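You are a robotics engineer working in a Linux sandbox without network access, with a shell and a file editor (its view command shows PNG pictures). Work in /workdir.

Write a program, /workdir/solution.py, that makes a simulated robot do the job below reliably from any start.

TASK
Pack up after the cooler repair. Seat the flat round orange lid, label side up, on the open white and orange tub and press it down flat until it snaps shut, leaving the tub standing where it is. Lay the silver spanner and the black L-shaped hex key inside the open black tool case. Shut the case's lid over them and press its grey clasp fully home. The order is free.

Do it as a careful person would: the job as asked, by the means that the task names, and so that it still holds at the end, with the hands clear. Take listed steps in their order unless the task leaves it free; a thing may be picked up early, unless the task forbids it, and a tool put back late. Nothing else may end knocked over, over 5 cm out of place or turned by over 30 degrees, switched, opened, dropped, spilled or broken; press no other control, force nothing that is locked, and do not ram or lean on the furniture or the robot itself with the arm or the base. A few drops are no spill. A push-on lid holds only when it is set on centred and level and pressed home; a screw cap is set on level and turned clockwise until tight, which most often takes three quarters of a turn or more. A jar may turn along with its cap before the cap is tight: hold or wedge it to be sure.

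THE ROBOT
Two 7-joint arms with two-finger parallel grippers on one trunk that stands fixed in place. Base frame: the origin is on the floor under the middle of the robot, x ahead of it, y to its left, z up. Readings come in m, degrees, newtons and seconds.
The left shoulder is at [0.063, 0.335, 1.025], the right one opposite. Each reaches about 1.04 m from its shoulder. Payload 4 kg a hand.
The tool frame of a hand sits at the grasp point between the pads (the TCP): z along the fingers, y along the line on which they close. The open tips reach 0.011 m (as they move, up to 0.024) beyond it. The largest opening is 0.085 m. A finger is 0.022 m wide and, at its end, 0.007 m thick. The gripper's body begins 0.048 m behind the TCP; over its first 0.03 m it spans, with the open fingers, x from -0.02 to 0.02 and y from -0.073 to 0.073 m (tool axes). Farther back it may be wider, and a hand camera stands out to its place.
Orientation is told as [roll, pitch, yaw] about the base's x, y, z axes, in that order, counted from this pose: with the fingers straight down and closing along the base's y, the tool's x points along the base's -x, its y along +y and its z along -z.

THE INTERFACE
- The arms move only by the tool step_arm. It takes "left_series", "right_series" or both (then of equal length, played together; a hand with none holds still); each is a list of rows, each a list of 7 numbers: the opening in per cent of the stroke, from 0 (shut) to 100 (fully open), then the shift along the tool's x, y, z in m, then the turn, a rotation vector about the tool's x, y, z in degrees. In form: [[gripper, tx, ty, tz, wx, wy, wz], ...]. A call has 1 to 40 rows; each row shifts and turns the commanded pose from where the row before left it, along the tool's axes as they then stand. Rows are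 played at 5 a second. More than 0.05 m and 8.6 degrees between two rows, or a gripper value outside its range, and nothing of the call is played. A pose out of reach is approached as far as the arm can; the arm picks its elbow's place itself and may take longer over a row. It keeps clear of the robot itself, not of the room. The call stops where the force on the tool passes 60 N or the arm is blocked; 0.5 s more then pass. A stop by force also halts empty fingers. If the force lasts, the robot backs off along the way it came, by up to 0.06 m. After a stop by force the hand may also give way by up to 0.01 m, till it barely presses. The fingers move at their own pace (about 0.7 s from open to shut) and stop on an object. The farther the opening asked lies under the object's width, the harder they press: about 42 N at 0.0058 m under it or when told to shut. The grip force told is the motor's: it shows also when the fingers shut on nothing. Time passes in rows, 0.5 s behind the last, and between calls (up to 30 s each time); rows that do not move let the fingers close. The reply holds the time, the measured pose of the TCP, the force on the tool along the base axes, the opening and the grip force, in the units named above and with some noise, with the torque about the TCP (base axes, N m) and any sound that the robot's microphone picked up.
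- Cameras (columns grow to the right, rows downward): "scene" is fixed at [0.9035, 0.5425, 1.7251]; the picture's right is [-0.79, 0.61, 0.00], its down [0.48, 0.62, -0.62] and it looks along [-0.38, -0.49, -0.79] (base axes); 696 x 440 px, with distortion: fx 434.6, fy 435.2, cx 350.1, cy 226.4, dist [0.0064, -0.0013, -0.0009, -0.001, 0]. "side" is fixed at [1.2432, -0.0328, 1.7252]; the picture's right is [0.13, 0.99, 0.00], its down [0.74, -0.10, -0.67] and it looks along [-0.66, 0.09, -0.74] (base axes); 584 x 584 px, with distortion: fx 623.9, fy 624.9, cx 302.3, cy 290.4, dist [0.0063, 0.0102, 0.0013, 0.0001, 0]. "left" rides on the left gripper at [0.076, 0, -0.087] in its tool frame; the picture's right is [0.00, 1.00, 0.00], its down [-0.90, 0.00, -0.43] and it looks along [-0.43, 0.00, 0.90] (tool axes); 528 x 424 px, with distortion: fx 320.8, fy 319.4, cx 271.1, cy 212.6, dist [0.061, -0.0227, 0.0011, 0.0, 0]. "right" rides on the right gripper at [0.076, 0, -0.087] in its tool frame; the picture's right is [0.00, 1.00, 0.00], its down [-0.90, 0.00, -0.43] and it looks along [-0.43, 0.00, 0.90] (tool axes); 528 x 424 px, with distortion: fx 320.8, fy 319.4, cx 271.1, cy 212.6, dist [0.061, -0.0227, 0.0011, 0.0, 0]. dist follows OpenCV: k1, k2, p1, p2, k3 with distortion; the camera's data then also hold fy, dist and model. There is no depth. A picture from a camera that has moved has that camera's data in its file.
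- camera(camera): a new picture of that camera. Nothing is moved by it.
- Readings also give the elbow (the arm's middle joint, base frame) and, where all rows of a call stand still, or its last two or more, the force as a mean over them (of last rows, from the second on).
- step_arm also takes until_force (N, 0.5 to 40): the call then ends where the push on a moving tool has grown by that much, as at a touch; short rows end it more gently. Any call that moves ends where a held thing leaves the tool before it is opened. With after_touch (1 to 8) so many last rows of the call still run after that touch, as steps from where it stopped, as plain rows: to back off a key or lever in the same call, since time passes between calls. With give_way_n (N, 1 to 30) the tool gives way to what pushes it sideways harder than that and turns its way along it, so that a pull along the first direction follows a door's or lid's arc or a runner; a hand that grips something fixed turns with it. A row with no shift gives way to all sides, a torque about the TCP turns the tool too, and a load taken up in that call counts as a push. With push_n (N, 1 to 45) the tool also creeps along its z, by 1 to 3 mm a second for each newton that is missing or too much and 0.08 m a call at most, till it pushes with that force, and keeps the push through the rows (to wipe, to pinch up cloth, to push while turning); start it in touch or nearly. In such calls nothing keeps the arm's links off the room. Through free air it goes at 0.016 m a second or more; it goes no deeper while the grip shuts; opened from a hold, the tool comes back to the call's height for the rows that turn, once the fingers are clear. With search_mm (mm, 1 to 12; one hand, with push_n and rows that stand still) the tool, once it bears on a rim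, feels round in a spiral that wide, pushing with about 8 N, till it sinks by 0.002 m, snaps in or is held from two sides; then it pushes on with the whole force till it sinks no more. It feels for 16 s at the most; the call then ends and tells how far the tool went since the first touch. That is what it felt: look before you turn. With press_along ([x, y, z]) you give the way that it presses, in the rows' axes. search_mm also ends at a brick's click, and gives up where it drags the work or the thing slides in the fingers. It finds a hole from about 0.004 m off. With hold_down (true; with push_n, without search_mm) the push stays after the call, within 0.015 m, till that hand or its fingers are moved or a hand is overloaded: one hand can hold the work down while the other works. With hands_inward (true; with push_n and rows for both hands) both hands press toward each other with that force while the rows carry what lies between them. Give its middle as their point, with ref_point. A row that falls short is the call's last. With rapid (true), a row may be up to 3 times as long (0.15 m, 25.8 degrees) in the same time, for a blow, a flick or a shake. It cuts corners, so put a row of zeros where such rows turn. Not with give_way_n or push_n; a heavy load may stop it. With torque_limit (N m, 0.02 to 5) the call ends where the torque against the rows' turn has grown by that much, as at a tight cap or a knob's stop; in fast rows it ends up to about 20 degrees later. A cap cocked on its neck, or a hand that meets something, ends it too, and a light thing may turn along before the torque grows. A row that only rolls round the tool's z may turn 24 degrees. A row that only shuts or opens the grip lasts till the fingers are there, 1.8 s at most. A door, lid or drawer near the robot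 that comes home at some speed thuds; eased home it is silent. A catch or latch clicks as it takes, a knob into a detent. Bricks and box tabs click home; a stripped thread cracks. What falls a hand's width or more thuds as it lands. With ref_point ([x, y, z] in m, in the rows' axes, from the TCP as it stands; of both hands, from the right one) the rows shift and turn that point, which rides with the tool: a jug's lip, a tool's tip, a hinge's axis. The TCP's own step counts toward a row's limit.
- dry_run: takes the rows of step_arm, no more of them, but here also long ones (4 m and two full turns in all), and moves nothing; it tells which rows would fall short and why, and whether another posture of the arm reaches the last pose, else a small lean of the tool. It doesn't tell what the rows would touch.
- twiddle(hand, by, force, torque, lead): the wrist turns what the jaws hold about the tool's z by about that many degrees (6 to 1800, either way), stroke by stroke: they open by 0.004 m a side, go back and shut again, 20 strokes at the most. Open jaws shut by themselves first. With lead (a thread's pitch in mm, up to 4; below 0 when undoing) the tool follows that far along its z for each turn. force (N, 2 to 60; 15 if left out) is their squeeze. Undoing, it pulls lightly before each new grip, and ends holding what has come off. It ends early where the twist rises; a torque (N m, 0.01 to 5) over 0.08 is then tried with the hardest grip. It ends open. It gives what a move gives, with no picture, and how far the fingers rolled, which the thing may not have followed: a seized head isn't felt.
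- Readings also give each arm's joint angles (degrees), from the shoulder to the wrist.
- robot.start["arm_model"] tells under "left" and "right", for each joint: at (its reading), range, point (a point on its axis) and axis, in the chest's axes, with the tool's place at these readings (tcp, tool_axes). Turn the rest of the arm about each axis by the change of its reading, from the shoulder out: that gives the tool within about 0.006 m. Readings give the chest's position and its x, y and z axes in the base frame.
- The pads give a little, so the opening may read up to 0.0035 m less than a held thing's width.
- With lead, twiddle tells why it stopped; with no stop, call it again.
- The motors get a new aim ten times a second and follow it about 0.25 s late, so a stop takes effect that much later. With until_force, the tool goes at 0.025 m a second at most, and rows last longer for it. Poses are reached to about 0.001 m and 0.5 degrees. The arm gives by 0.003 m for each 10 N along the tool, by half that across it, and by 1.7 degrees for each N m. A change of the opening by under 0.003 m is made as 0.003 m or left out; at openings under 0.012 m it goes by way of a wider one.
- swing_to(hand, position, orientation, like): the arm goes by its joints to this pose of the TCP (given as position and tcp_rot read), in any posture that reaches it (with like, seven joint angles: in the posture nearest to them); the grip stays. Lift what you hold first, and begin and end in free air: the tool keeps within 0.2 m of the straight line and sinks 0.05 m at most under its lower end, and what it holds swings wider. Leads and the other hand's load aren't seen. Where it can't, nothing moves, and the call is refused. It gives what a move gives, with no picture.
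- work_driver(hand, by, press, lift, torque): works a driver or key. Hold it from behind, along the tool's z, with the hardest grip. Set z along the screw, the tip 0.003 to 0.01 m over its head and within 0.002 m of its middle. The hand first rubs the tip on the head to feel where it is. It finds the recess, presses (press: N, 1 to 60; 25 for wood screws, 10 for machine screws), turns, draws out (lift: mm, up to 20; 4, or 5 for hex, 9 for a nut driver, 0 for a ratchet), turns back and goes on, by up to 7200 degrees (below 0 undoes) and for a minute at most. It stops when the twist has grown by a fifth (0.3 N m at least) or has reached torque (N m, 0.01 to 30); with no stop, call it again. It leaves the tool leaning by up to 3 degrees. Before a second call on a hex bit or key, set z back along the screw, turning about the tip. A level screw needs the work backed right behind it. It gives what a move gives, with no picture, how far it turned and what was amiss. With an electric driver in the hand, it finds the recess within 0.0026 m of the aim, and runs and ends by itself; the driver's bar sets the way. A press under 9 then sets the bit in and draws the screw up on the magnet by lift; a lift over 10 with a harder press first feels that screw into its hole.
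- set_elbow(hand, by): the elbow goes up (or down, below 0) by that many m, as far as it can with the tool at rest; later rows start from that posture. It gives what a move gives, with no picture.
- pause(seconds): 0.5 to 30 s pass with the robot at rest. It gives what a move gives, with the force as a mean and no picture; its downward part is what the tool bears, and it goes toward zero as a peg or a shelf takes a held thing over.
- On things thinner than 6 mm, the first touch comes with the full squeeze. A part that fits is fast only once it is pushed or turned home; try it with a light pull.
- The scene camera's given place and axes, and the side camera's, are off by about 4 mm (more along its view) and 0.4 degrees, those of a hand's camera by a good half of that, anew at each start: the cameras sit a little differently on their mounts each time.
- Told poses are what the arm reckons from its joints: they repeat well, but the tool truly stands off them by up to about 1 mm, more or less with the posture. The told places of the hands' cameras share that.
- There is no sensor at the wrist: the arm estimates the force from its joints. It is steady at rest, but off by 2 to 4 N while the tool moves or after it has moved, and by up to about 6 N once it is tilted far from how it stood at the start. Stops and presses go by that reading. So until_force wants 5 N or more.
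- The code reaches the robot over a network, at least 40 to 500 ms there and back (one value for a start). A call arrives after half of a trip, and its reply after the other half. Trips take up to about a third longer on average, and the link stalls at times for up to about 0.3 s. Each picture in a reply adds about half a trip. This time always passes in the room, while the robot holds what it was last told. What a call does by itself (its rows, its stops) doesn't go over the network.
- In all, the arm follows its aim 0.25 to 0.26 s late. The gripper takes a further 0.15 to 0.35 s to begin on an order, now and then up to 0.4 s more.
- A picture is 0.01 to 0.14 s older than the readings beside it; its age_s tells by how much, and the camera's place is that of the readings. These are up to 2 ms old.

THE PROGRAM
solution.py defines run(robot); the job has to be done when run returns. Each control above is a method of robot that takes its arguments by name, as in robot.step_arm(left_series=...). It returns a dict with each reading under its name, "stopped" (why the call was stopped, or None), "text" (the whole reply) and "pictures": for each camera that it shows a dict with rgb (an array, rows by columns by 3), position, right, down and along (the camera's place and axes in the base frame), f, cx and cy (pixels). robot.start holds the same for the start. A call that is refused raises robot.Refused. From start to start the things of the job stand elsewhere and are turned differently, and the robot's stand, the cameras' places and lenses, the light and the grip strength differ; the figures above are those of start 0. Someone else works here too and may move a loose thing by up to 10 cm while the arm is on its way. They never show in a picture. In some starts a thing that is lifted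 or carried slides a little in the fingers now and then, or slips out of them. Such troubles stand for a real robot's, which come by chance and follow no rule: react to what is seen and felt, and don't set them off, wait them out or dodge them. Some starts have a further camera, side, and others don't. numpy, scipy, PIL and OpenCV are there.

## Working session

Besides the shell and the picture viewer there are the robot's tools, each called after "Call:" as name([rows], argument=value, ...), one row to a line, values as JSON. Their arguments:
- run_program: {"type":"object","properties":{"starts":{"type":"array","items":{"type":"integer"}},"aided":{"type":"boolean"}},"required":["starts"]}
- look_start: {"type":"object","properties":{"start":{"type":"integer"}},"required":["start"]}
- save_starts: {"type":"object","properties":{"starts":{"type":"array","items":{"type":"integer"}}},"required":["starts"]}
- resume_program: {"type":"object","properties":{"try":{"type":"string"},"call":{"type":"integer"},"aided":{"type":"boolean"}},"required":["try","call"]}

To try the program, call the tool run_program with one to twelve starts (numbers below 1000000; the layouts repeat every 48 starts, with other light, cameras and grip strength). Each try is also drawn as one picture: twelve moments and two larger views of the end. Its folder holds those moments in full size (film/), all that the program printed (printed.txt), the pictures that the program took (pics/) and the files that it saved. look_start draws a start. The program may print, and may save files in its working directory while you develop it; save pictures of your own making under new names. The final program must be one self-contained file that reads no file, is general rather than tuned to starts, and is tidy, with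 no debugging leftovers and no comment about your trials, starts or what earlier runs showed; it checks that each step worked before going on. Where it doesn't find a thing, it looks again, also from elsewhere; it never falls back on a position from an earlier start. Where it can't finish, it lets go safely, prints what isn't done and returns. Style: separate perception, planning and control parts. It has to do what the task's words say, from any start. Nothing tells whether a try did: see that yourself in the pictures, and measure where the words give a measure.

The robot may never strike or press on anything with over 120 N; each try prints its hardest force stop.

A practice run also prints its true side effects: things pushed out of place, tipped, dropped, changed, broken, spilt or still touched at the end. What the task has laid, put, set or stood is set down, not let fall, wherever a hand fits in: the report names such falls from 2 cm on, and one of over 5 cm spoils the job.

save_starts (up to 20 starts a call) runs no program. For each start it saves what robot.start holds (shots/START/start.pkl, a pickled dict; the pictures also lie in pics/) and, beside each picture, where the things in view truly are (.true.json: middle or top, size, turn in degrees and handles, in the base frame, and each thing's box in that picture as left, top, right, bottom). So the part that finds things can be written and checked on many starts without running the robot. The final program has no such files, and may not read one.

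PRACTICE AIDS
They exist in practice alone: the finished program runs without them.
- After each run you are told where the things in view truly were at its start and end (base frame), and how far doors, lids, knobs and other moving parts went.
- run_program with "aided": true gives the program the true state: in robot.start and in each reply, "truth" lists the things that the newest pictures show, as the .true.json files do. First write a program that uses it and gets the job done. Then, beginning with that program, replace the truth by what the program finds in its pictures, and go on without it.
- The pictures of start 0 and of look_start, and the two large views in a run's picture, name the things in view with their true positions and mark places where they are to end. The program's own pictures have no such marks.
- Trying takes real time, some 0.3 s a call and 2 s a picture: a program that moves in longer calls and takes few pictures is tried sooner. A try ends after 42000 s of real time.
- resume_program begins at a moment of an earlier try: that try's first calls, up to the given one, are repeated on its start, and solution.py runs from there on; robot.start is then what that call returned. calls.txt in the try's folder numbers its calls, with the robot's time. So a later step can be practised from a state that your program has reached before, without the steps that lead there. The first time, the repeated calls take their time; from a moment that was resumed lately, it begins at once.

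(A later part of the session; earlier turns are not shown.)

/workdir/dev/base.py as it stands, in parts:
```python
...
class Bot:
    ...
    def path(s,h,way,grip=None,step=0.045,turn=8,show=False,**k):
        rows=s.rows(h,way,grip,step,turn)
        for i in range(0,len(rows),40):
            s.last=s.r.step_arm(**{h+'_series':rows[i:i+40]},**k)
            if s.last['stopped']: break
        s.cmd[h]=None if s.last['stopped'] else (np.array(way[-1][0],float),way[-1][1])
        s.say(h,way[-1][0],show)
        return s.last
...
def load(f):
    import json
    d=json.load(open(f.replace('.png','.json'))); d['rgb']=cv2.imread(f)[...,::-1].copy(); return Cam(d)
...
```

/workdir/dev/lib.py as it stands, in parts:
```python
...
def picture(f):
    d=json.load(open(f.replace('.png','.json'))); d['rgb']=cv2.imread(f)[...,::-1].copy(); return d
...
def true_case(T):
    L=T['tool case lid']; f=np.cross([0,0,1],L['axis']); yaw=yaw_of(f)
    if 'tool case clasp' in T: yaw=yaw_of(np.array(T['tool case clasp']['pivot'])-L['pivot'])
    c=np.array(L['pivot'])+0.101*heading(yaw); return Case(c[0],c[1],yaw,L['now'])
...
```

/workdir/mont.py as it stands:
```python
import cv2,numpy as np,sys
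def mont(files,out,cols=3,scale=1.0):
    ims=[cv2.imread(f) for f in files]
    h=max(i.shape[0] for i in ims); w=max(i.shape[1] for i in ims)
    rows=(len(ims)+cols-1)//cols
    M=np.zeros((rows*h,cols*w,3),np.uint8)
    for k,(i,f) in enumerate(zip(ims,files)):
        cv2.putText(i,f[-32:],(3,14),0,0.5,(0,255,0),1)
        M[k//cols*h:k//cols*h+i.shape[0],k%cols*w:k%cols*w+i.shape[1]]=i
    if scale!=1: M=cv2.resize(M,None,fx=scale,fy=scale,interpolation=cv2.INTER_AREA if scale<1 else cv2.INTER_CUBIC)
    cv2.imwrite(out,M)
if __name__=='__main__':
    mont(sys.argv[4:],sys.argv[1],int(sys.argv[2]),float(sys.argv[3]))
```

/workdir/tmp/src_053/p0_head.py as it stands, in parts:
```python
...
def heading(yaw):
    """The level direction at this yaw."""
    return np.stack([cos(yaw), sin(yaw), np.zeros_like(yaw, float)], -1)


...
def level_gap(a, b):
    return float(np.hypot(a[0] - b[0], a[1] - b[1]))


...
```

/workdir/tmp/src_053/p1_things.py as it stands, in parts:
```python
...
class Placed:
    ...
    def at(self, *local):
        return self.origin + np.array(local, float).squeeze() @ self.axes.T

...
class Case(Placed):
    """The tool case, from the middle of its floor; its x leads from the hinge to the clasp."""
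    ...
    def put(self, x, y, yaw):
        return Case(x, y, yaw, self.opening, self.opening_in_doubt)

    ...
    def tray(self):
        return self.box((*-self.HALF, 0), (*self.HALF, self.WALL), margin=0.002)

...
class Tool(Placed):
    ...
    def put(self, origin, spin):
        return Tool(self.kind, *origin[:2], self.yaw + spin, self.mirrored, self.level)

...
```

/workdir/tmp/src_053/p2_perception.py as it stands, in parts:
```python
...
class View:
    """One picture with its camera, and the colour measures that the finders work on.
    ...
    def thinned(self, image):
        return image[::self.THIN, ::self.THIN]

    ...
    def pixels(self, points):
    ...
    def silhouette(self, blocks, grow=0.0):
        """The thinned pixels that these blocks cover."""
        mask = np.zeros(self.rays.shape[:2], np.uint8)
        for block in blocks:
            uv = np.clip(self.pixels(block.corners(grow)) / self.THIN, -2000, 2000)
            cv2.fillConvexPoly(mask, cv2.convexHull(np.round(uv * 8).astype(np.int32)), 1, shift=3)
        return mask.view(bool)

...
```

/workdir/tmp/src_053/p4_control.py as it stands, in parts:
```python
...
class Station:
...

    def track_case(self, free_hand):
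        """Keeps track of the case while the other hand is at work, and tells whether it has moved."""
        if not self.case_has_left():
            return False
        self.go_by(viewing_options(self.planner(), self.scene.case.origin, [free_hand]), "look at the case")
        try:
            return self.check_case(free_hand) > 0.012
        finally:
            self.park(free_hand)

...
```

View /workdir/tmp/m1.png

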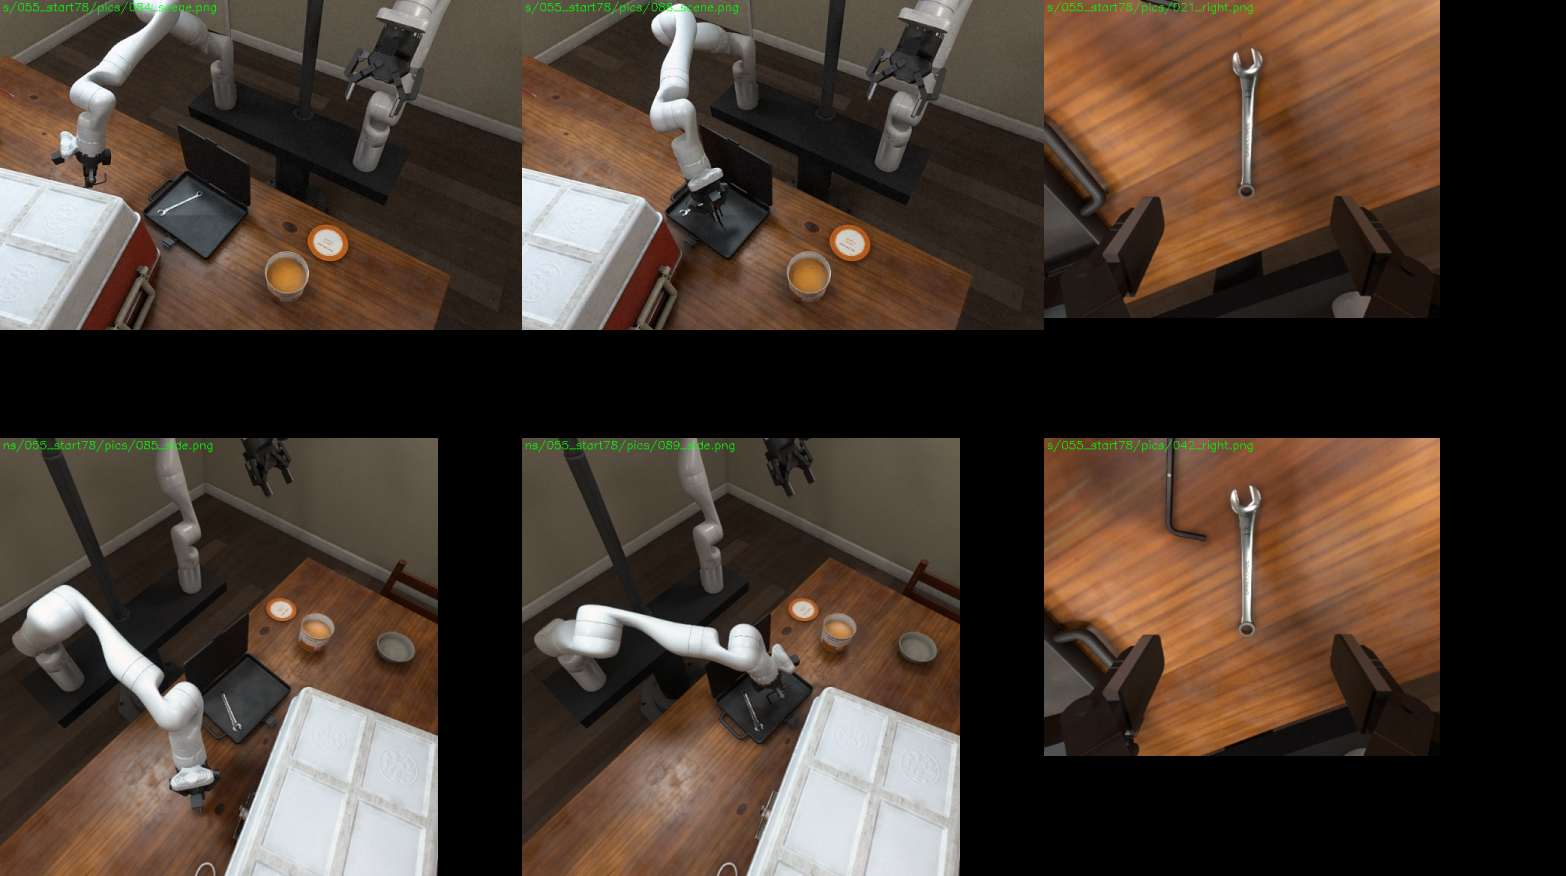

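View /workdir/tmp/m2.png

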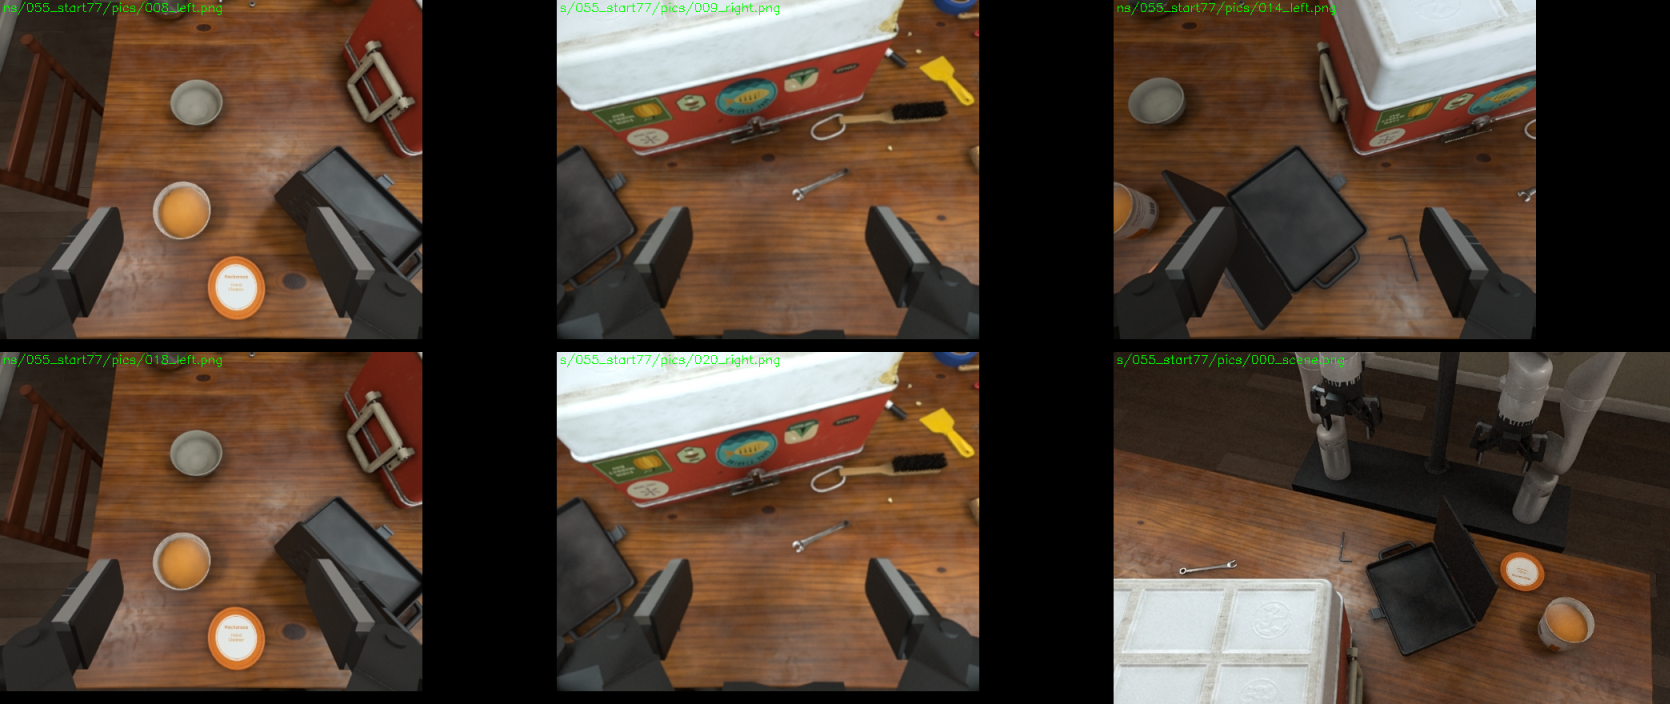

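```bash
cd /workdir && sed -n 1,135p src/p2_perception.py; grep -n "def viewing_options" -A25 src/p3_planning.py
```

```text
# ================================================================ perception

class View:
    """One picture with its camera, and the colour measures that the finders work on.

    The measures are relative to the bench's wood in the same picture, which takes out
    the exposure. Pixels that the robot itself covers are NaN.
    """
    THIN = 3    # masks and silhouettes are worked out on every third pixel

    def __init__(self, picture, robot_balls=np.zeros((0, 4)), shift=np.zeros(3), scene=None):
        axes = np.column_stack([picture["right"], picture["down"], picture["along"]])
        self.axes = Rotation.from_matrix(axes).as_matrix()
        self.eye = picture["position"] + self.axes @ shift
        self.K = np.array([[picture["f"], 0, picture["cx"]],
                           [0, picture.get("fy", picture["f"]), picture["cy"]], [0, 0, 1.0]])
        self.dist = np.array(picture.get("dist", [0] * 5), float)
        rgb = cv2.GaussianBlur(np.asarray(picture["rgb"], np.float32), (0, 0), 0.7)
        self.shape = rgb.shape[:2]
        rows, columns = np.mgrid[:self.shape[0]:self.THIN, :self.shape[1]:self.THIN]
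        self.rays = self.rays_through(np.stack([columns, rows], -1))
        rgb[self.full_size(self.covered_by(robot_balls))] = np.nan
        r, g, b = np.moveaxis(rgb, -1, 0)
        wood = (r - b > 0.3 * r + 8) & (r < 2.1 * g)
        if scene and scene.bench:   # the floor and the cooler are brownish too
            bare = wood & self.full_size(self.bare_bench(scene))
            wood = bare if bare.mean() > 0.01 else wood
        tint = (r - b) / (r + b + 10)
        wood_warm, wood_tint, wood_red = 80.0, 0.5, 150.0
        if wood.mean() > 0.01:
            wood_warm, wood_tint, wood_red = (np.percentile(image[wood], 60) for image in (r - b, tint, r))
        self.warm = (r - b) / wood_warm     # near 0 on black, grey and white, glare or not
        self.tint = tint / wood_tint        # likewise, but near 1 on the wood even in deep shadow
        self.bright = r / wood_red
        self.pale = b / wood_red
        self.crimson = (r - 2 * g) / wood_red

    def rays_through(self, pixels):
        flat = cv2.undistortPoints(pixels.reshape(-1, 1, 2).astype(float), self.K, self.dist)[:, 0]
        rays = np.column_stack([flat, np.ones(len(flat))]) @ self.axes.T
        return (rays / np.linalg.norm(rays, axis=1, keepdims=True)).reshape(*pixels.shape[:-1], 3)

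    def covered_by(self, balls):
        to = balls[:, :3] - self.eye
        far = np.linalg.norm(to, axis=1)
        radius = balls[:, 3] + 0.004
        seen = (to @ self.axes[:, 2] > radius) & (far > 1.5 * radius)
        to, far, radius = to[seen], far[seen], radius[seen]
        return (self.rays @ to.T > np.sqrt(far ** 2 - radius ** 2)).any(-1)

    def thinned(self, image):
        return image[::self.THIN, ::self.THIN]

    def full_size(self, mask):
        return np.kron(mask, np.ones((self.THIN, self.THIN), bool))[:self.shape[0], :self.shape[1]]

    def pixels(self, points):
        local = (points - self.eye) @ self.axes
        depth = np.maximum(local[..., 2], 0.01)
        x, y = local[..., 0] / depth, local[..., 1] / depth
        r2 = np.minimum(x * x + y * y, 2.0)
        k1, k2, p1, p2, k3 = self.dist
        gain = 1 + r2 * (k1 + r2 * (k2 + r2 * k3))
        u = x * gain + 2 * p1 * x * y + p2 * (r2 + 2 * x * x)
        v = y * gain + p1 * (r2 + 2 * y * y) + 2 * p2 * x * y
        return np.stack([self.K[0, 0] * u + self.K[0, 2], self.K[1, 1] * v + self.K[1, 2]], -1)

    def sample(self, image, points):
        """The image's values where these points show."""
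        uv = self.pixels(points)
        return ndimage.map_coordinates(image, [uv[..., 1], uv[..., 0]], order=1, cval=np.nan)

    def pixel_size(self, point):
        return np.linalg.norm(point - self.eye) / self.K[0, 0]

    def ground(self, height=0.0):
        """Where the thinned pixels' rays meet the level at this height over the bench."""
        far = (BENCH + height - self.eye[2]) / np.minimum(self.rays[..., 2], -0.05)
        return self.eye + far[..., None] * self.rays

    def silhouette(self, blocks, grow=0.0):
        """The thinned pixels that these blocks cover."""
        mask = np.zeros(self.rays.shape[:2], np.uint8)
        for block in blocks:
            uv = np.clip(self.pixels(block.corners(grow)) / self.THIN, -2000, 2000)
            cv2.fillConvexPoly(mask, cv2.convexHull(np.round(uv * 8).astype(np.int32)), 1, shift=3)
        return mask.view(bool)

    def bare_bench(self, scene):
        """The thinned pixels that show the bench near the robot, and nothing that is known to stand on it."""
        ground = self.ground()
        return scene.bench.holds(ground) & (np.abs(ground[..., :2]).max(-1) < 1.2) & ~self.silhouette(scene.standing())

    def without(self, image, blocks, grow=0.004):
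        """The image with these blocks blanked out."""
        return np.where(self.full_size(self.silhouette(blocks, grow)), np.nan, image)


def climb(score, start, steps, halvings=3):
    """The parameters near start at which score is highest, and that score."""
    best, value = np.array(start, float), score(np.array(start, float))
    single = [sign * step for step in np.diag(steps) if step.any() for sign in (1, -1)]
    double = [a + b for a, b in itertools.combinations(single, 2) if (a + b).any()]
    for scale in 0.5 ** np.arange(halvings + 1):
        for _ in range(15):
            before = value
            for moves in (single, double):
                for move in moves if value <= before else ():
                    tried = score(best + scale * move)
                    if tried > value:
                        best, value = best + scale * move, tried
            if value <= before:
                break
    return best, value


def agreement(contrast, full):
    """From -1 to 1, how well a contrast bears a shape out; 0 where nothing is seen."""
    return np.tanh(np.nan_to_num(contrast) / full)


def work_area(height, step, around=None, reach=0.16):
    """A level grid of points over the part of the bench that the arms reach, or round a place."""
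    low, high = ((0.2, -0.9), (1.06, 0.72)) if around is None else (around[:2] - reach, around[:2] + reach)
    x, y = np.meshgrid(np.arange(low[0], high[0], step), np.arange(low[1], high[1], step), indexing="ij")
    return np.stack([x, y, np.full_like(x, BENCH + height)], -1)


def peaks(scores, count, apart):
    """Indices of the highest local maxima of a map."""
    tops = np.argwhere(scores == ndimage.maximum_filter(scores, apart))
    return [tuple(i) for i in tops[np.argsort(-scores[tuple(tops.T)])[:count]]]


# ---------------------------------------------------------------- the hands' cameras
363:def viewing_options(planner, target, hands=HANDS, avoid=()):
364-    """Poses from which a hand's camera has a free sight of the target, away from the eyes in avoid."""
365-    for hand in hands:
366-        outward = yaw_of(target - planner.arms[hand].shoulder)
367-        other_arm = planner.other_arm(hand)
368-        for far, tilt, swivel in itertools.product((0.4, 0.5, 0.62, 0.74), (5, 18, 32, 44, 54), (0, -35, 35, -70, 70)):
369-            sight = leaning(tilt, outward + swivel)
370-            eye = target - far * sight
371-            line = np.linspace(target - 0.12 * sight, eye, 10)
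372-            if planner.room(np.column_stack([line, np.linspace(0.05, 0.02, 10)])[None], other_arm) < -0.01:
373-                continue
374-            across = np.cross(UP, heading(outward + swivel))
375-            R = tool_axes(turn(across, -CAMERA_AIM) @ sight, heading(outward + swivel) + UP)
376-            seen_before = sum(np.linalg.norm(eye - old) < 0.15 for old in avoid)
377-            yield Option(tilt / 50 + abs(swivel) / 300 + far + seen_before, hand,
378-                         [Pose(eye - R @ CAMERA_PLACE, R)], STROKE)
379-
380-
381-def tip_on(point, R, opening=0.0):
382-    """The pose in which the lowest part of the finger tips is on the point."""
383-    half = np.array([FINGER_HALF_WIDTH, opening / 2 + FINGER_END])
384-    lowest = -half * np.clip(R[2, :2] / 0.15, -1, 1)
385-    tips = point - R[:, :2] @ lowest
386-    tips[2] = point[2] + np.abs(R[2, :2]) @ half
387-    return Pose(tips - tip_reach(opening) * R[:, 2], R)
388-
```

```bash
cd /workdir && cat > dev/t_left78.py <<'E'
exec(open('/workdir/dev/lib.py').read())
P='/workdir/runs/055_start78/pics/'
case=Case(0.641,-0.015,-4,92)
out=[]
for a,b in(('084_scene','088_scene'),('085_side','089_side')):
    pa,pb=picture(P+a+'.png'),picture(P+b+'.png'); A,B=View(pa),View(pb)
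    lid=B.silhouette([case.lid()])&B.silhouette([case.lid(105)])
    black=(B.silhouette([case.tray()])|lid)&(A.thinned(A.tint)<0.5)
    ch=B.thinned(B.tint-A.tint)
    print(a,black.sum(),(ch[black]>0.45).sum(),black.shape,pa['rgb'].shape)
    m=cv2.resize((black&(ch>0.45)).astype(np.uint8),pb['rgb'].shape[1::-1],interpolation=cv2.INTER_NEAREST)>0
    u,v=B.pixels(case.at(0,0,0.05)[None])[0].astype(int)
    for im,mark in((pa['rgb'],0),(pb['rgb'],0),(pb['rgb'],1)):
        im=np.clip(im[...,::-1].astype(float)*1.8,0,255).astype(np.uint8)
        if mark: im[m]=(0,255,0)
        out.append(cv2.resize(im[v-100:v+100,u-100:u+100],None,fx=2.2,fy=2.2))
cv2.imwrite('/workdir/tmp/m1.png',np.vstack([np.hstack(out[:3]),np.hstack(out[3:])]))
E
python3 dev/t_left78.py
```

```text
084_scene 1578 84 (147, 232) (440, 696, 3)
085_side 1386 50 (195, 195) (584, 584, 3)
```

View /workdir/tmp/m1.png

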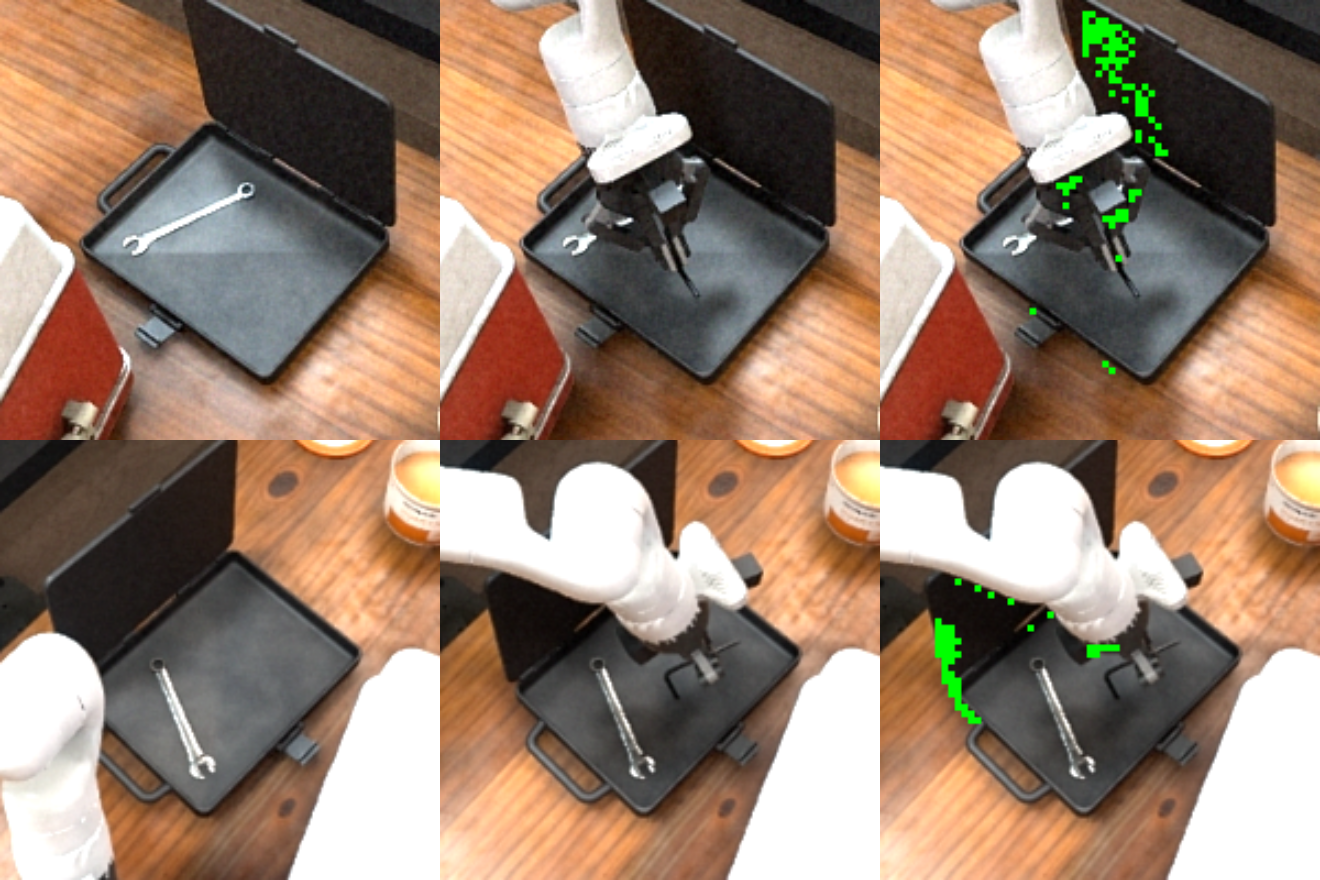

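```bash
cd /workdir && ls dev | tr '\n' ' '; grep -l has_left dev/*.py; ls -d runs/*/views.pkl | wc -l; grep -c has_left runs/*/trace.txt | grep -v ':0'
```

```text
base.py diag.py e1.py e12.py e13.py e14.py e15.py e16.py e17.py e18.py e19.py e2.py e3.py e4.py e5.py e6.py e7.py e8.py ed.py j1.py j2.py j3.py j4.py lay.py lib.py mk_caseset.py mk_incase.py mk_lidset.py mk_span.py mk_toolset.py mkscene.py sum.py t_cal.py t_carry.py t_case.py t_case2.py t_clasp.py t_cool.py t_crop.py t_end.py t_ev.py t_feat.py t_fit.py t_fit2.py t_fixed.py t_flap.py t_flip.py t_fp.py t_hand.py t_incase.py t_lay.py t_lean.py t_left78.py t_lid.py t_lidfeat.py t_mount.py t_mount2.py t_mount3.py t_open.py t_over.py t_plan.py t_press.py t_px.py t_round.py t_seat.py t_show.py t_show_in.py t_span.py t_stray.py t_survey.py t_tools.py t_tools2.py t_tools3.py t_tri.py t_wedge.py t_why.py trace.py x_brief.py x_clasp.py x_cock.py x_drop.py x_far.py x_flip.py x_return.py x_seal.py x_stiff.py x_swing.py x_unplain.py dev/e18.py
dev/mk_caseset.py
dev/trace.py
89
runs/029_start9/trace.txt:158
runs/030_start10/trace.txt:30
runs/030_start3/trace.txt:38
runs/030_start4/trace.txt:30
runs/030_start5/trace.txt:34
runs/030_start6/trace.txt:30
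runs/030_start7/trace.txt:42
runs/034_start9/trace.txt:138
runs/035_start3/trace.txt:34
runs/036_start11/trace.txt:34
runs/036_start12/trace.txt:46
runs/036_start13/trace.txt:30
runs/036_start4/trace.txt:30
runs/036_start6/trace.txt:30
runs/036_start9/trace.txt:50
runs/040_start14/trace.txt:16
runs/040_start15/trace.txt:16
runs/040_start16/trace.txt:16
runs/040_start17/trace.txt:16
runs/040_start18/trace.txt:22
runs/040_start20/trace.txt:16
runs/040_start21/trace.txt:18
runs/040_start6/trace.txt:18
runs/041_start15/trace.txt:16
runs/042_start18/trace.txt:20
runs/042_start22/trace.txt:16
runs/042_start23/trace.txt:16
runs/042_start24/trace.txt:24
runs/042_start26/trace.txt:16
runs/042_start34/trace.txt:32
runs/043_start25/trace.txt:18
runs/043_start27/trace.txt:16
runs/043_start28/trace.txt:16
runs/043_start29/trace.txt:22
runs/043_start30/trace.txt:18
runs/043_start31/trace.txt:16
runs/043_start32/trace.txt:44
runs/043_start33/trace.txt:16
runs/043_start35/trace.txt:16
runs/048_start29/trace.txt:18
runs/048_start32/trace.txt:8
runs/048_start34/trace.txt:30
runs/049_start32/trace.txt:16
runs/049_start48/trace.txt:16
runs/049_start49/trace.txt:16
runs/049_start50/trace.txt:16
runs/049_start51/trace.txt:16
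runs/049_start52/trace.txt:16
runs/049_start53/trace.txt:27
runs/049_start54/trace.txt:18
runs/049_start55/trace.txt:18
runs/054_start56/trace.txt:16
runs/054_start57/trace.txt:16
runs/054_start58/trace.txt:18
runs/054_start59/trace.txt:30
runs/054_start60/trace.txt:18
runs/054_start61/trace.txt:16
runs/054_start62/trace.txt:18
runs/054_start63/trace.txt:18
runs/054_start64/trace.txt:16
runs/054_start65/trace.txt:18
runs/054_start66/trace.txt:16
runs/054_start67/trace.txt:18
```

```bash
cd /workdir && cat > dev/t_left.py <<'E'
exec(open('/workdir/dev/lib.py').read())
warnings.simplefilter('ignore')
rows=[]
for d in sorted(glob.glob('/workdir/runs/*/views.pkl')):
    r=os.path.dirname(d); V=pickle.load(open(d,'rb'))
    for cam in('scene','side'):
        vs=[v for v in V if v['camera']==cam]; fs=[f for f in sorted(glob.glob(f'{r}/pics/*_{cam}.png'),key=lambda f:int(os.path.basename(f).split('_')[0])) if not os.path.basename(f).startswith('000')]
        if len(vs)!=len(fs): continue
        seq=[(v,f) for v,f in zip(vs,fs) if 'case_has_left' in v['where'] and 'tool case lid' in v['truth']]
        prev=None
        for v,f in seq:
            B=View(picture(f),v['balls']); cb=true_case({k:t for k,t in v['truth'].items()})
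            if prev is not None and not v['where'].split('<')[1].startswith('stow_tool'):
                A,ca,fa=prev
                lid=B.silhouette([ca.lid()])&B.silhouette([ca.lid(105)])
                black=(B.silhouette([ca.tray()])|lid)&(A.thinned(A.tint)<0.5)
                rows.append(dict(f=f[14:],fa=fa,moved=level_gap(ca.origin,cb.origin),ta=A.thinned(A.tint)[black],tb=B.thinned(B.tint)[black],wa=A.thinned(A.warm)[black],wb=B.thinned(B.warm)[black]))
            prev=B,cb,f
pickle.dump(rows,open('/workdir/tmp/left.pkl','wb')); print(len(rows))
E
time python3 dev/t_left.py; cat > dev/t_left2.py <<'E'
import pickle,numpy as np
R=pickle.load(open('/workdir/tmp/left.pkl','rb'))
def stat(r,w): return np.sum((r['tb']-r['ta']>0.45)&(r['wb']-r['wa']>w))/(10+0.03*len(r['ta']))
ws=(-9,0.08,0.12,0.16,0.2)
print('moved');
for r in R:
    if r['moved']>0.01: print(r['f'],round(r['moved'],3),[round(stat(r,w),2) for w in ws])
print('still')
for r in sorted((r for r in R if r['moved']<=0.01),key=lambda r:-stat(r,-9))[:14]: print(r['f'],round(r['moved'],3),[round(stat(r,w),2) for w in ws])
E
python3 dev/t_left2.py
```

```text
816
moved
034_start9/pics/341_scene.png 0.01 [np.float64(0.64), np.float64(0.64), np.float64(0.64), np.float64(0.61), np.float64(0.61)]
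034_start9/pics/342_side.png 0.01 [np.float64(0.39), np.float64(0.39), np.float64(0.39), np.float64(0.39), np.float64(0.39)]
still
049_start53/pics/110_scene.png 0.0 [np.float64(2.13), np.float64(1.6), np.float64(0.43), np.float64(0.32), np.float64(0.32)]
034_start9/pics/082_side.png 0.0 [np.float64(1.27), np.float64(1.27), np.float64(1.12), np.float64(0.22), np.float64(0.14)]
036_start9/pics/044_side.png 0.0 [np.float64(1.15), np.float64(1.15), np.float64(0.97), np.float64(0.36), np.float64(0.18)]
049_start53/pics/111_side.png 0.0 [np.float64(0.96), np.float64(0.96), np.float64(0.93), np.float64(0.66), np.float64(0.11)]
029_start9/pics/314_scene.png 0.009 [np.float64(0.91), np.float64(0.91), np.float64(0.91), np.float64(0.91), np.float64(0.88)]
049_start53/pics/140_scene.png 0.007 [np.float64(0.73), np.float64(0.56), np.float64(0.56), np.float64(0.56), np.float64(0.4)]
034_start9/pics/182_side.png 0.004 [np.float64(0.69), np.float64(0.67), np.float64(0.26), np.float64(0.08), np.float64(0.03)]
034_start9/pics/081_scene.png 0.0 [np.float64(0.59), np.float64(0.59), np.float64(0.59), np.float64(0.55), np.float64(0.55)]
029_start9/pics/315_side.png 0.009 [np.float64(0.56), np.float64(0.48), np.float64(0.39), np.float64(0.37), np.float64(0.31)]
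034_start9/pics/144_side.png 0.01 [np.float64(0.55), np.float64(0.47), np.float64(0.41), np.float64(0.39), np.float64(0.39)]
034_start9/pics/143_scene.png 0.01 [np.float64(0.53), np.float64(0.53), np.float64(0.53), np.float64(0.53), np.float64(0.49)]
042_start23/pics/069_scene.png 0.0 [np.float64(0.52), np.float64(0.17), np.float64(0.0), np.float64(0.0), np.float64(0.0)]
042_start23/pics/033_scene.png 0.0 [np.float64(0.45), np.float64(0.12), np.float64(0.0), np.float64(0.0), np.float64(0.0)]
040_start17/pics/042_side.png 0.0 [np.float64(0.39), np.float64(0.15), np.float64(0.0), np.float64(0.0), np.float64(0.0)]
real	0m46.791s
user	0m44.363s
sys	0m0.815s
```

```bash
cd /workdir && sed -n 464,654p src/p2_perception.py; grep -n last_held src/*.py
```

```text
# ---------------------------------------------------------------- tools

def tool_probes(kind):
    """Triples of points (on the tool, and off it on two sides) in its own axes, with their weights."""
    triples, weights = [], []
    for a, b, width in kind.bars:
        a, b = np.array([*a, 0]), np.array([*b, 0])
        across = (width / 2 + 0.0045) * np.cross(UP, unit(b - a))
        if kind is SPANNER:
            a, b = 0.72 * a, 0.72 * b
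        spots = np.linspace(a, b, int(np.linalg.norm(b - a) / 0.007) + 2)
        triples += [(p, p + across, p - across) for p in spots]
        weights += [np.sqrt(np.linalg.norm(b - a)) / len(spots)] * len(spots)
    for place, yaw in kind.ends:
        end, out = np.array([*place, 0]), heading(yaw)
        depths = (0.019, 0.023) if kind is SPANNER else (0.003, 0.008)
        for inside, outside in zip(depths, (0.004, 0.012)):
            triples.append((end - inside * out, end + outside * out, end + outside * out))
            weights.append(0.035)
    return np.array(triples), np.array(weights) / sum(weights)


def contrast_on_bench(view, kind, scene):
    """An image of the open bench in which this kind of tool is darker than the wood."""
    warm = np.log(np.maximum(view.warm, 0) + 0.3)
    image = warm - 0.7 * np.log(view.pale + 0.1) if kind is SPANNER else warm + np.log(view.bright + 0.1)
    return np.where(view.full_size(scene.bench.holds(view.ground())), view.without(image, scene.standing()), np.nan)


def contrast_in_case(view, kind, scene):
    """The same for the floor of the case."""
    light = np.log(view.bright + 0.05)
    if kind is HEX_KEY:     # a sheen may run along its middle
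        sheen = int(0.004 / view.pixel_size(scene.case.origin)) + 1
        light = np.minimum(light, ndimage.grey_opening(np.nan_to_num(light), size=sheen))
    image = view.without(light * (-1.0 if kind is SPANNER else 2.0), scene.case.lids())
    image[~view.full_size(view.silhouette([scene.case.floor()]))] = np.nan
    if kind is HEX_KEY and np.isfinite(image).any():    # or the floor beside the spanner would pass for dark
        image = np.minimum(image, np.nanmedian(image) + 0.15)
    return image


def contrast_across_wall(view, kind, scene):
    """The same for both. Silver shows against the walls too."""
    if kind is SPANNER:
        return view.without(-1.3 * np.log(view.pale + 0.1), scene.standing(but=("case",)) + scene.case.lids())
    return np.fmax(contrast_on_bench(view, kind, scene), contrast_in_case(view, kind, scene))


CONTRASTS = {ON_BENCH: contrast_on_bench, IN_CASE: contrast_in_case, ACROSS_WALL: contrast_across_wall}


def has_tool_colour(view, kind, points):
    """Whether a bar on the wood is silver, or black, as this kind of tool is; points are its probes."""
    def ratio(image):
        values = view.sample(image, points) + 0.03
        ratios = values[:, 0] / np.maximum(values[:, 1:].mean(1), 0.01)
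        return np.nanmedian(ratios) if np.isfinite(ratios).any() else np.nan

    if kind is SPANNER:
        return ratio(view.pale) > 1.3 and ratio(view.tint) < 0.58
    return ratio(view.pale) < 1.35 and ratio(view.bright) < 0.8


def credit(scene, kind, level, points, yaw):
    """How far a line at this yaw through each point may be trusted: shadows run along walls and along tools."""
    if kind is SPANNER or level == ON_BENCH:
        return 1.0
    case, shaft = scene.case, points[..., None, :] + kind.spine[:13:3, :1] * heading(yaw)
    if level == IN_CASE:
        doubtful = case.is_over_wall(shaft, 0.015).all(-1)
    else:
        doubtful = ~(case.is_over_wall(shaft, 0.008).any(-1) & case.crosses_wall(points, yaw))
    for tool in scene.stowed.values():
        if abs(wrapped(yaw - tool.yaw, 180)) < 15:
            doubtful |= np.abs((points - tool.origin) @ tool.axes[:, 1]) < 0.02
    return np.where(doubtful, 0.6 * (level == IN_CASE), 1.0)


def centred_spanner(view, image, spanner):
    """The spanner on the bench, moved until its heads too meet those in the image."""
    x, y = np.meshgrid(np.linspace(-0.114, 0.114, 153), np.linspace(-0.018, 0.018, 25))
    points, shape = np.stack([x, y, np.full_like(x, SPANNER.thickness / 2)], -1), on_spanner(x, y)

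    def likeness(pose):
        values = view.sample(image, Placed(*pose).at(points))
        on, off = (values[part & np.isfinite(values)] for part in (shape, ~shape))
        if min(len(on), len(off)) < 100:
            return 0.0
        return (off.mean() - on.mean()) * np.sqrt(len(on) * len(off)) / (len(on) + len(off)) / np.nanstd(values)

    fits = []
    for yaw in (spanner.yaw, spanner.yaw + 180):
        starts = [(*spanner.at(shift, 0, 0)[:2], yaw + spin)
                  for shift in np.arange(-0.04, 0.041, 0.005) for spin in (-4, 0, 4)]
        fits.append(climb(likeness, max(starts, key=likeness), (0.002, 0.002, 2), 2))
    return Tool(SPANNER, *max(fits, key=lambda fit: fit[1])[0])


class ToolSearch:
    """The search for one kind of tool, at one of the three levels, in one picture."""
    CELL = 0.002

    def __init__(self, view, kind, scene, level):
        self.view, self.kind, self.scene, self.level = view, kind, scene, level
        self.image, self.height = CONTRASTS[level](view, kind, scene), level + kind.thickness / 2
        self.clear = 0.5 if level == ACROSS_WALL else 0.25      # the contrast that counts as clear
        self.triples, weights = tool_probes(kind)
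        if level == ACROSS_WALL:    # the key's short leg may hang down out of sight
            weights = weights * np.where(self.triples[:, 0, 1] > 0, 0.2, 1)
        self.weights = weights / weights.sum()

    def quality(self, values, full):
        return agreement(np.minimum(values[..., 1], values[..., 2]) - values[..., 0], full) @ self.weights

    def likely_cells(self, grid, top):
        """The cells of a map from above on which the tool's middle may lie: those in narrow dark lines."""
        filled = np.nan_to_num(top, nan=np.nanmedian(top))
        groove = ndimage.grey_closing(filled, size=11) - filled
        groove[np.isnan(top) | (filled > ndimage.minimum_filter(filled, 3) + 0.1)] = 0
        if self.level == ACROSS_WALL:   # its middle may be over the wall, where nothing shows
            groove = ndimage.maximum_filter(groove, 3) + self.scene.case.is_over_wall(grid, 0.008)
            groove[~self.scene.case.is_over_wall(grid, 0.07)] = 0
        most = 6000 if self.level == ACROSS_WALL else 1500
        return np.argwhere(groove > max(0.15, np.partition(groove.ravel(), -most)[-most]))

    def rough_fits(self, around):
        """The likeliest ways for the tool to lie, as (side, pose); side -1 is its mirror image."""
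        grid = work_area(self.height, self.CELL, around)
        top = self.view.sample(self.image, grid)
        cells = [] if np.isnan(top).all() else self.likely_cells(grid, top)
        if not len(cells):
            return []
        places, fits = grid[tuple(cells.T)], []
        sides, period = ((1,), 180) if self.kind is SPANNER else ((1, -1), 360)
        for side, yaw in itertools.product(sides, range(0, period, 4)):
            offsets = np.round((self.triples * (1, side, 0)) @ yawed(yaw).T / self.CELL).astype(int)
            rows = np.clip(cells[:, 0, None, None] + offsets[..., 0], 0, top.shape[0] - 1)
            columns = np.clip(cells[:, 1, None, None] + offsets[..., 1], 0, top.shape[1] - 1)
            trust = credit(self.scene, self.kind, self.level, places, yaw)
            scores = trust * self.quality(top[rows, columns], self.clear)
            fits.append((scores.max(), side, (*places[scores.argmax(), :2], yaw)))
        return [fit[1:] for fit in sorted(fits, reverse=True)[:4]]

    def fine_fit(self, side, start):
        """The tool, moved from this start until it fits best, and its quality."""
        view, kind, level = self.view, self.kind, self.level

        def probes(p):
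            return on_bench(p[0], p[1], self.height) + (self.triples * (1, side, 0)) @ yawed(p[2]).T

        pose, _ = climb(lambda p: self.quality(view.sample(self.image, probes(p)), 1.0), start, (0.002, 0.002, 2))
        if level == ON_BENCH and not has_tool_colour(view, kind, probes(pose)):
            return None, 0.0
        place, values = on_bench(*pose[:2]), view.sample(self.image, probes(pose))
        under = self.scene.case.level_at(place) if level == ACROSS_WALL else level
        trust = credit(self.scene, kind, level, place, pose[2])
        if level == IN_CASE:    # what lies against a wall does not show
            trust = trust / max(np.isfinite(values).all(1) @ self.weights, 0.62)
        return Tool(kind, *pose, side < 0, under), trust * self.quality(values, self.clear)

    def sighting(self, around):
        """The best place for the tool, and its quality."""
        fits = [(None, 0.0), *itertools.starmap(self.fine_fit, self.rough_fits(around))]
        tool, quality = max(fits, key=lambda fit: fit[1])
        if tool and self.kind is SPANNER and self.level == ON_BENCH:
            tool = centred_spanner(self.view, self.image, tool)
        return tool, quality


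def find_tool(views, kind, scene, around=None, level=ON_BENCH):
    """The tool, where most of it is in sight."""
    sightings = [ToolSearch(view, kind, scene, level).sighting(around) for view in views]
    return best_sighting(sightings, 0.46 if level == ACROSS_WALL else 0.7)


def find_tool_again(view, tool, scene):
    """The tool near where it was last seen; the spanner's ends are told apart as they were then."""
    found = find_tool([view], tool.kind, scene, tool.origin, ACROSS_WALL if scene.may_lean(tool) else tool.level)
    if found and tool.kind is SPANNER and abs(wrapped(found.yaw - tool.yaw)) > 90:
        return found.put(found.origin, 180)
    return found


def find_stray_tool(view, kind, scene, around):
    """The tool near a place, or in the case, or leaning on the case's wall."""
    case = scene.case
    flat = find_tool([view], kind, scene, around) or find_tool([view], kind, scene, case.origin, IN_CASE)
    if flat and not case.bears(flat):
        return flat
    return find_tool([view], kind, scene, around if flat is None else flat.origin, ACROSS_WALL) or flat
src/p1_things.py:228:        self.last_held = {}         # for each kind of tool, the place under the hand that had it last
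src/p4_control.py:333:        place = self.scene.last_held.get(kind, self.case().at(0.02, 0, 0))
src/p4_control.py:410:        station.scene.last_held[kind] = on_bench(*body.pose(hand).p[:2])
src/p4_control.py:427:    scene.case_handled, scene.last_held[tool.kind] = True, tool.origin
src/p4_control.py:441:    station.scene.last_held[tool.kind] = tool.origin + drawn.p - down.p
```

```bash
cd /workdir && cat > dev/t_left3.py <<'E'
exec(open('/workdir/dev/lib.py').read())
warnings.simplefilter('ignore')
S=[]
for d in sorted(glob.glob('/workdir/runs/054*/views.pkl')+glob.glob('/workdir/runs/049*/views.pkl')):
    r=os.path.dirname(d); V=pickle.load(open(d,'rb'))
    for cam in('scene',):
        vs=[v for v in V if v['camera']==cam]; fs=[f for f in sorted(glob.glob(f'{r}/pics/*_{cam}.png'),key=lambda f:int(os.path.basename(f).split('_')[0])) if not os.path.basename(f).startswith('000')]
        if len(vs)!=len(fs): continue
        for v,f in zip(vs,fs):
            if 'track_case' not in v['where'] and 'case_has_left' not in v['where']: continue
            B=View(picture(f),v['balls']); c=true_case(v['truth'])
            for a in (0,90,180,270):
                ca=c.put(*(c.origin+0.06*heading(a))[:2],c.yaw)
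                black=B.silhouette([ca.tray()])|(B.silhouette([ca.lid()])&B.silhouette([ca.lid(105)]))
                t,w=B.thinned(B.tint)[black],B.thinned(B.warm)[black]; n=10+0.03*np.isfinite(t).sum()
                S.append([np.sum(t>0.55)/n,np.sum((t>0.55)&(w>0.23))/n])
S=np.array(S); print(len(S),(S>1).mean(0),np.percentile(S,[2,10,50],axis=0).round(1))
E
python3 dev/t_left3.py
```

```text
752 [0.97473404 0.97074468] [[0.9 0.7]
 [3.2 3. ]
 [7.3 6.6]]
```

```bash
cd /workdir && cp -r src tmp/src_055 && cat > dev/e20.py <<'E'
from dev.ed import sub
sub('p2','''    change = after.thinned(after.tint - before.tint)[black]
    return np.sum(change > 0.45) > 10 + 0.03 * len(change)
''','''    woody = (after.tint - before.tint > 0.45) & (after.warm - before.warm > 0.2)    # a shadow only tints the black
    return np.sum(after.thinned(woody)[black]) > 10 + 0.03 * np.sum(black)
''')
sub('p1','''        self.last_held = {}         # for each kind of tool, the place under the hand that had it last
''','''        self.last_known = {}        # for each kind of tool, the place where it was last seen or held
''')
sub('p4','''        """The tool, sought from a new side where it was last held, and in the case."""
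        place = self.scene.last_held.get(''','''        """The tool, sought from a new side where it was last known to be, and in the case."""
        place = self.scene.last_known.get(''')
sub('p4','''        scene.tools = {tool.kind: tool for tool in tools if tool}
''','''        scene.tools = {tool.kind: tool for tool in tools if tool}
        scene.last_known.update({kind: tool.origin for kind, tool in scene.tools.items()})
''')
E
PYTHONPATH=. python3 dev/e20.py && sed -i 's/last_held/last_known/g' src/p4_control.py && grep -n "last_known\|last_held" src/*.py && awk 'length>120' src/*.py | wc -l; sed -n 1,60p runs/055_start69/calls.txt | tr '\n' ';' | cut -c1-1500; ls runs/055_start69/pics/*.png | xargs -n1 basename | head -50 | tr '\n' ' '
```

```text
src/p1_things.py:228:        self.last_known = {}        # for each kind of tool, the place where it was last seen or held
src/p4_control.py:288:        scene.last_known.update({kind: tool.origin for kind, tool in scene.tools.items()})
src/p4_control.py:334:        place = self.scene.last_known.get(kind, self.case().at(0.02, 0, 0))
src/p4_control.py:411:        station.scene.last_known[kind] = on_bench(*body.pose(hand).p[:2])
src/p4_control.py:428:    scene.case_handled, scene.last_known[tool.kind] = True, tool.origin
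src/p4_control.py:442:    station.scene.last_known[tool.kind] = tool.origin + drawn.p - down.p
0
1 7.5 s swing_to;2 15.3 s swing_to;3 15.7 s camera;4 16.2 s camera;5 16.6 s dry_run;6 17.0 s dry_run;7 20.2 s step_arm;8 20.6 s camera;9 21.1 s dry_run;10 21.4 s dry_run;11 24.4 s step_arm;12 29.1 s camera;13 29.6 s camera;14 33.6 s swing_to;15 33.9 s camera;16 36.1 s step_arm;17 38.1 s step_arm;18 40.4 s step_arm;19 45.6 s step_arm;20 48.0 s step_arm;21 48.3 s dry_run;22 48.7 s dry_run;23 50.5 s step_arm;24 53.7 s step_arm;25 54.0 s camera;26 54.5 s camera;27 57.2 s camera;28 57.7 s camera;29 60.1 s dry_run;30 60.4 s dry_run;31 64.0 s step_arm;32 64.3 s camera;33 66.6 s step_arm;34 68.7 s step_arm;35 70.9 s step_arm;36 72.1 s step_arm;37 74.0 s step_arm;38 76.2 s step_arm;39 76.6 s camera;40 77.1 s camera;41 78.4 s dry_run;42 80.8 s step_arm;43 81.1 s camera;44 81.5 s camera;45 82.9 s step_arm;46 85.2 s step_arm;47 86.8 s step_arm;48 89.3 s step_arm;49 91.5 s step_arm;50 91.7 s camera;51 92.3 s camera;52 92.8 s camera;53 93.3 s dry_run;54 93.7 s dry_run;55 97.5 s step_arm;56 97.8 s camera;57 98.3 s camera;58 100.5 s camera;59 100.9 s camera;60 101.5 s dry_run;
000_left.png 000_right.png 000_scene.png 000_side.png 005_left.png 006_right.png 010_left.png 015_scene.png 016_side.png 018_right.png 031_left.png 032_right.png 033_scene.png 034_side.png 039_right.png 048_scene.png 049_side.png 052_scene.png 053_side.png 060_scene.png 061_side.png 062_right.png 067_left.png 068_right.png 069_scene.png 070_side.png 074_left.png 079_left.png 081_right.png 085_left.png 090_left.png 094_left.png 099_left.png 107_right.png 111_right.png 116_scene.png 117_side.png 118_scene.png 119_side.png 124_right.png 138_left.png 139_right.png 140_scene.png 141_side.png 145_right.png 149_left.png 151_right.png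 155_left.png 159_left.png 164_left.png xargs: basename: terminated by signal 13
```

```bash
cd /workdir && P=runs/055_start69/pics; ls $P/*.png | xargs -n1 basename 2>/dev/null| sed -n 50,64p | tr '\n' ' '; python3 mont.py tmp/m1.png 3 0.9 $P/068_right.png $P/107_right.png $P/124_right.png $P/139_right.png $P/145_right.png $P/140_scene.png
```

```text
164_left.png 168_left.png 175_right.png 181_right.png 185_scene.png 186_side.png 187_scene.png 188_side.png 192_right.png 200_scene.png 201_side.png 205_scene.png 206_side.png 212_scene.png 213_side.png 
```

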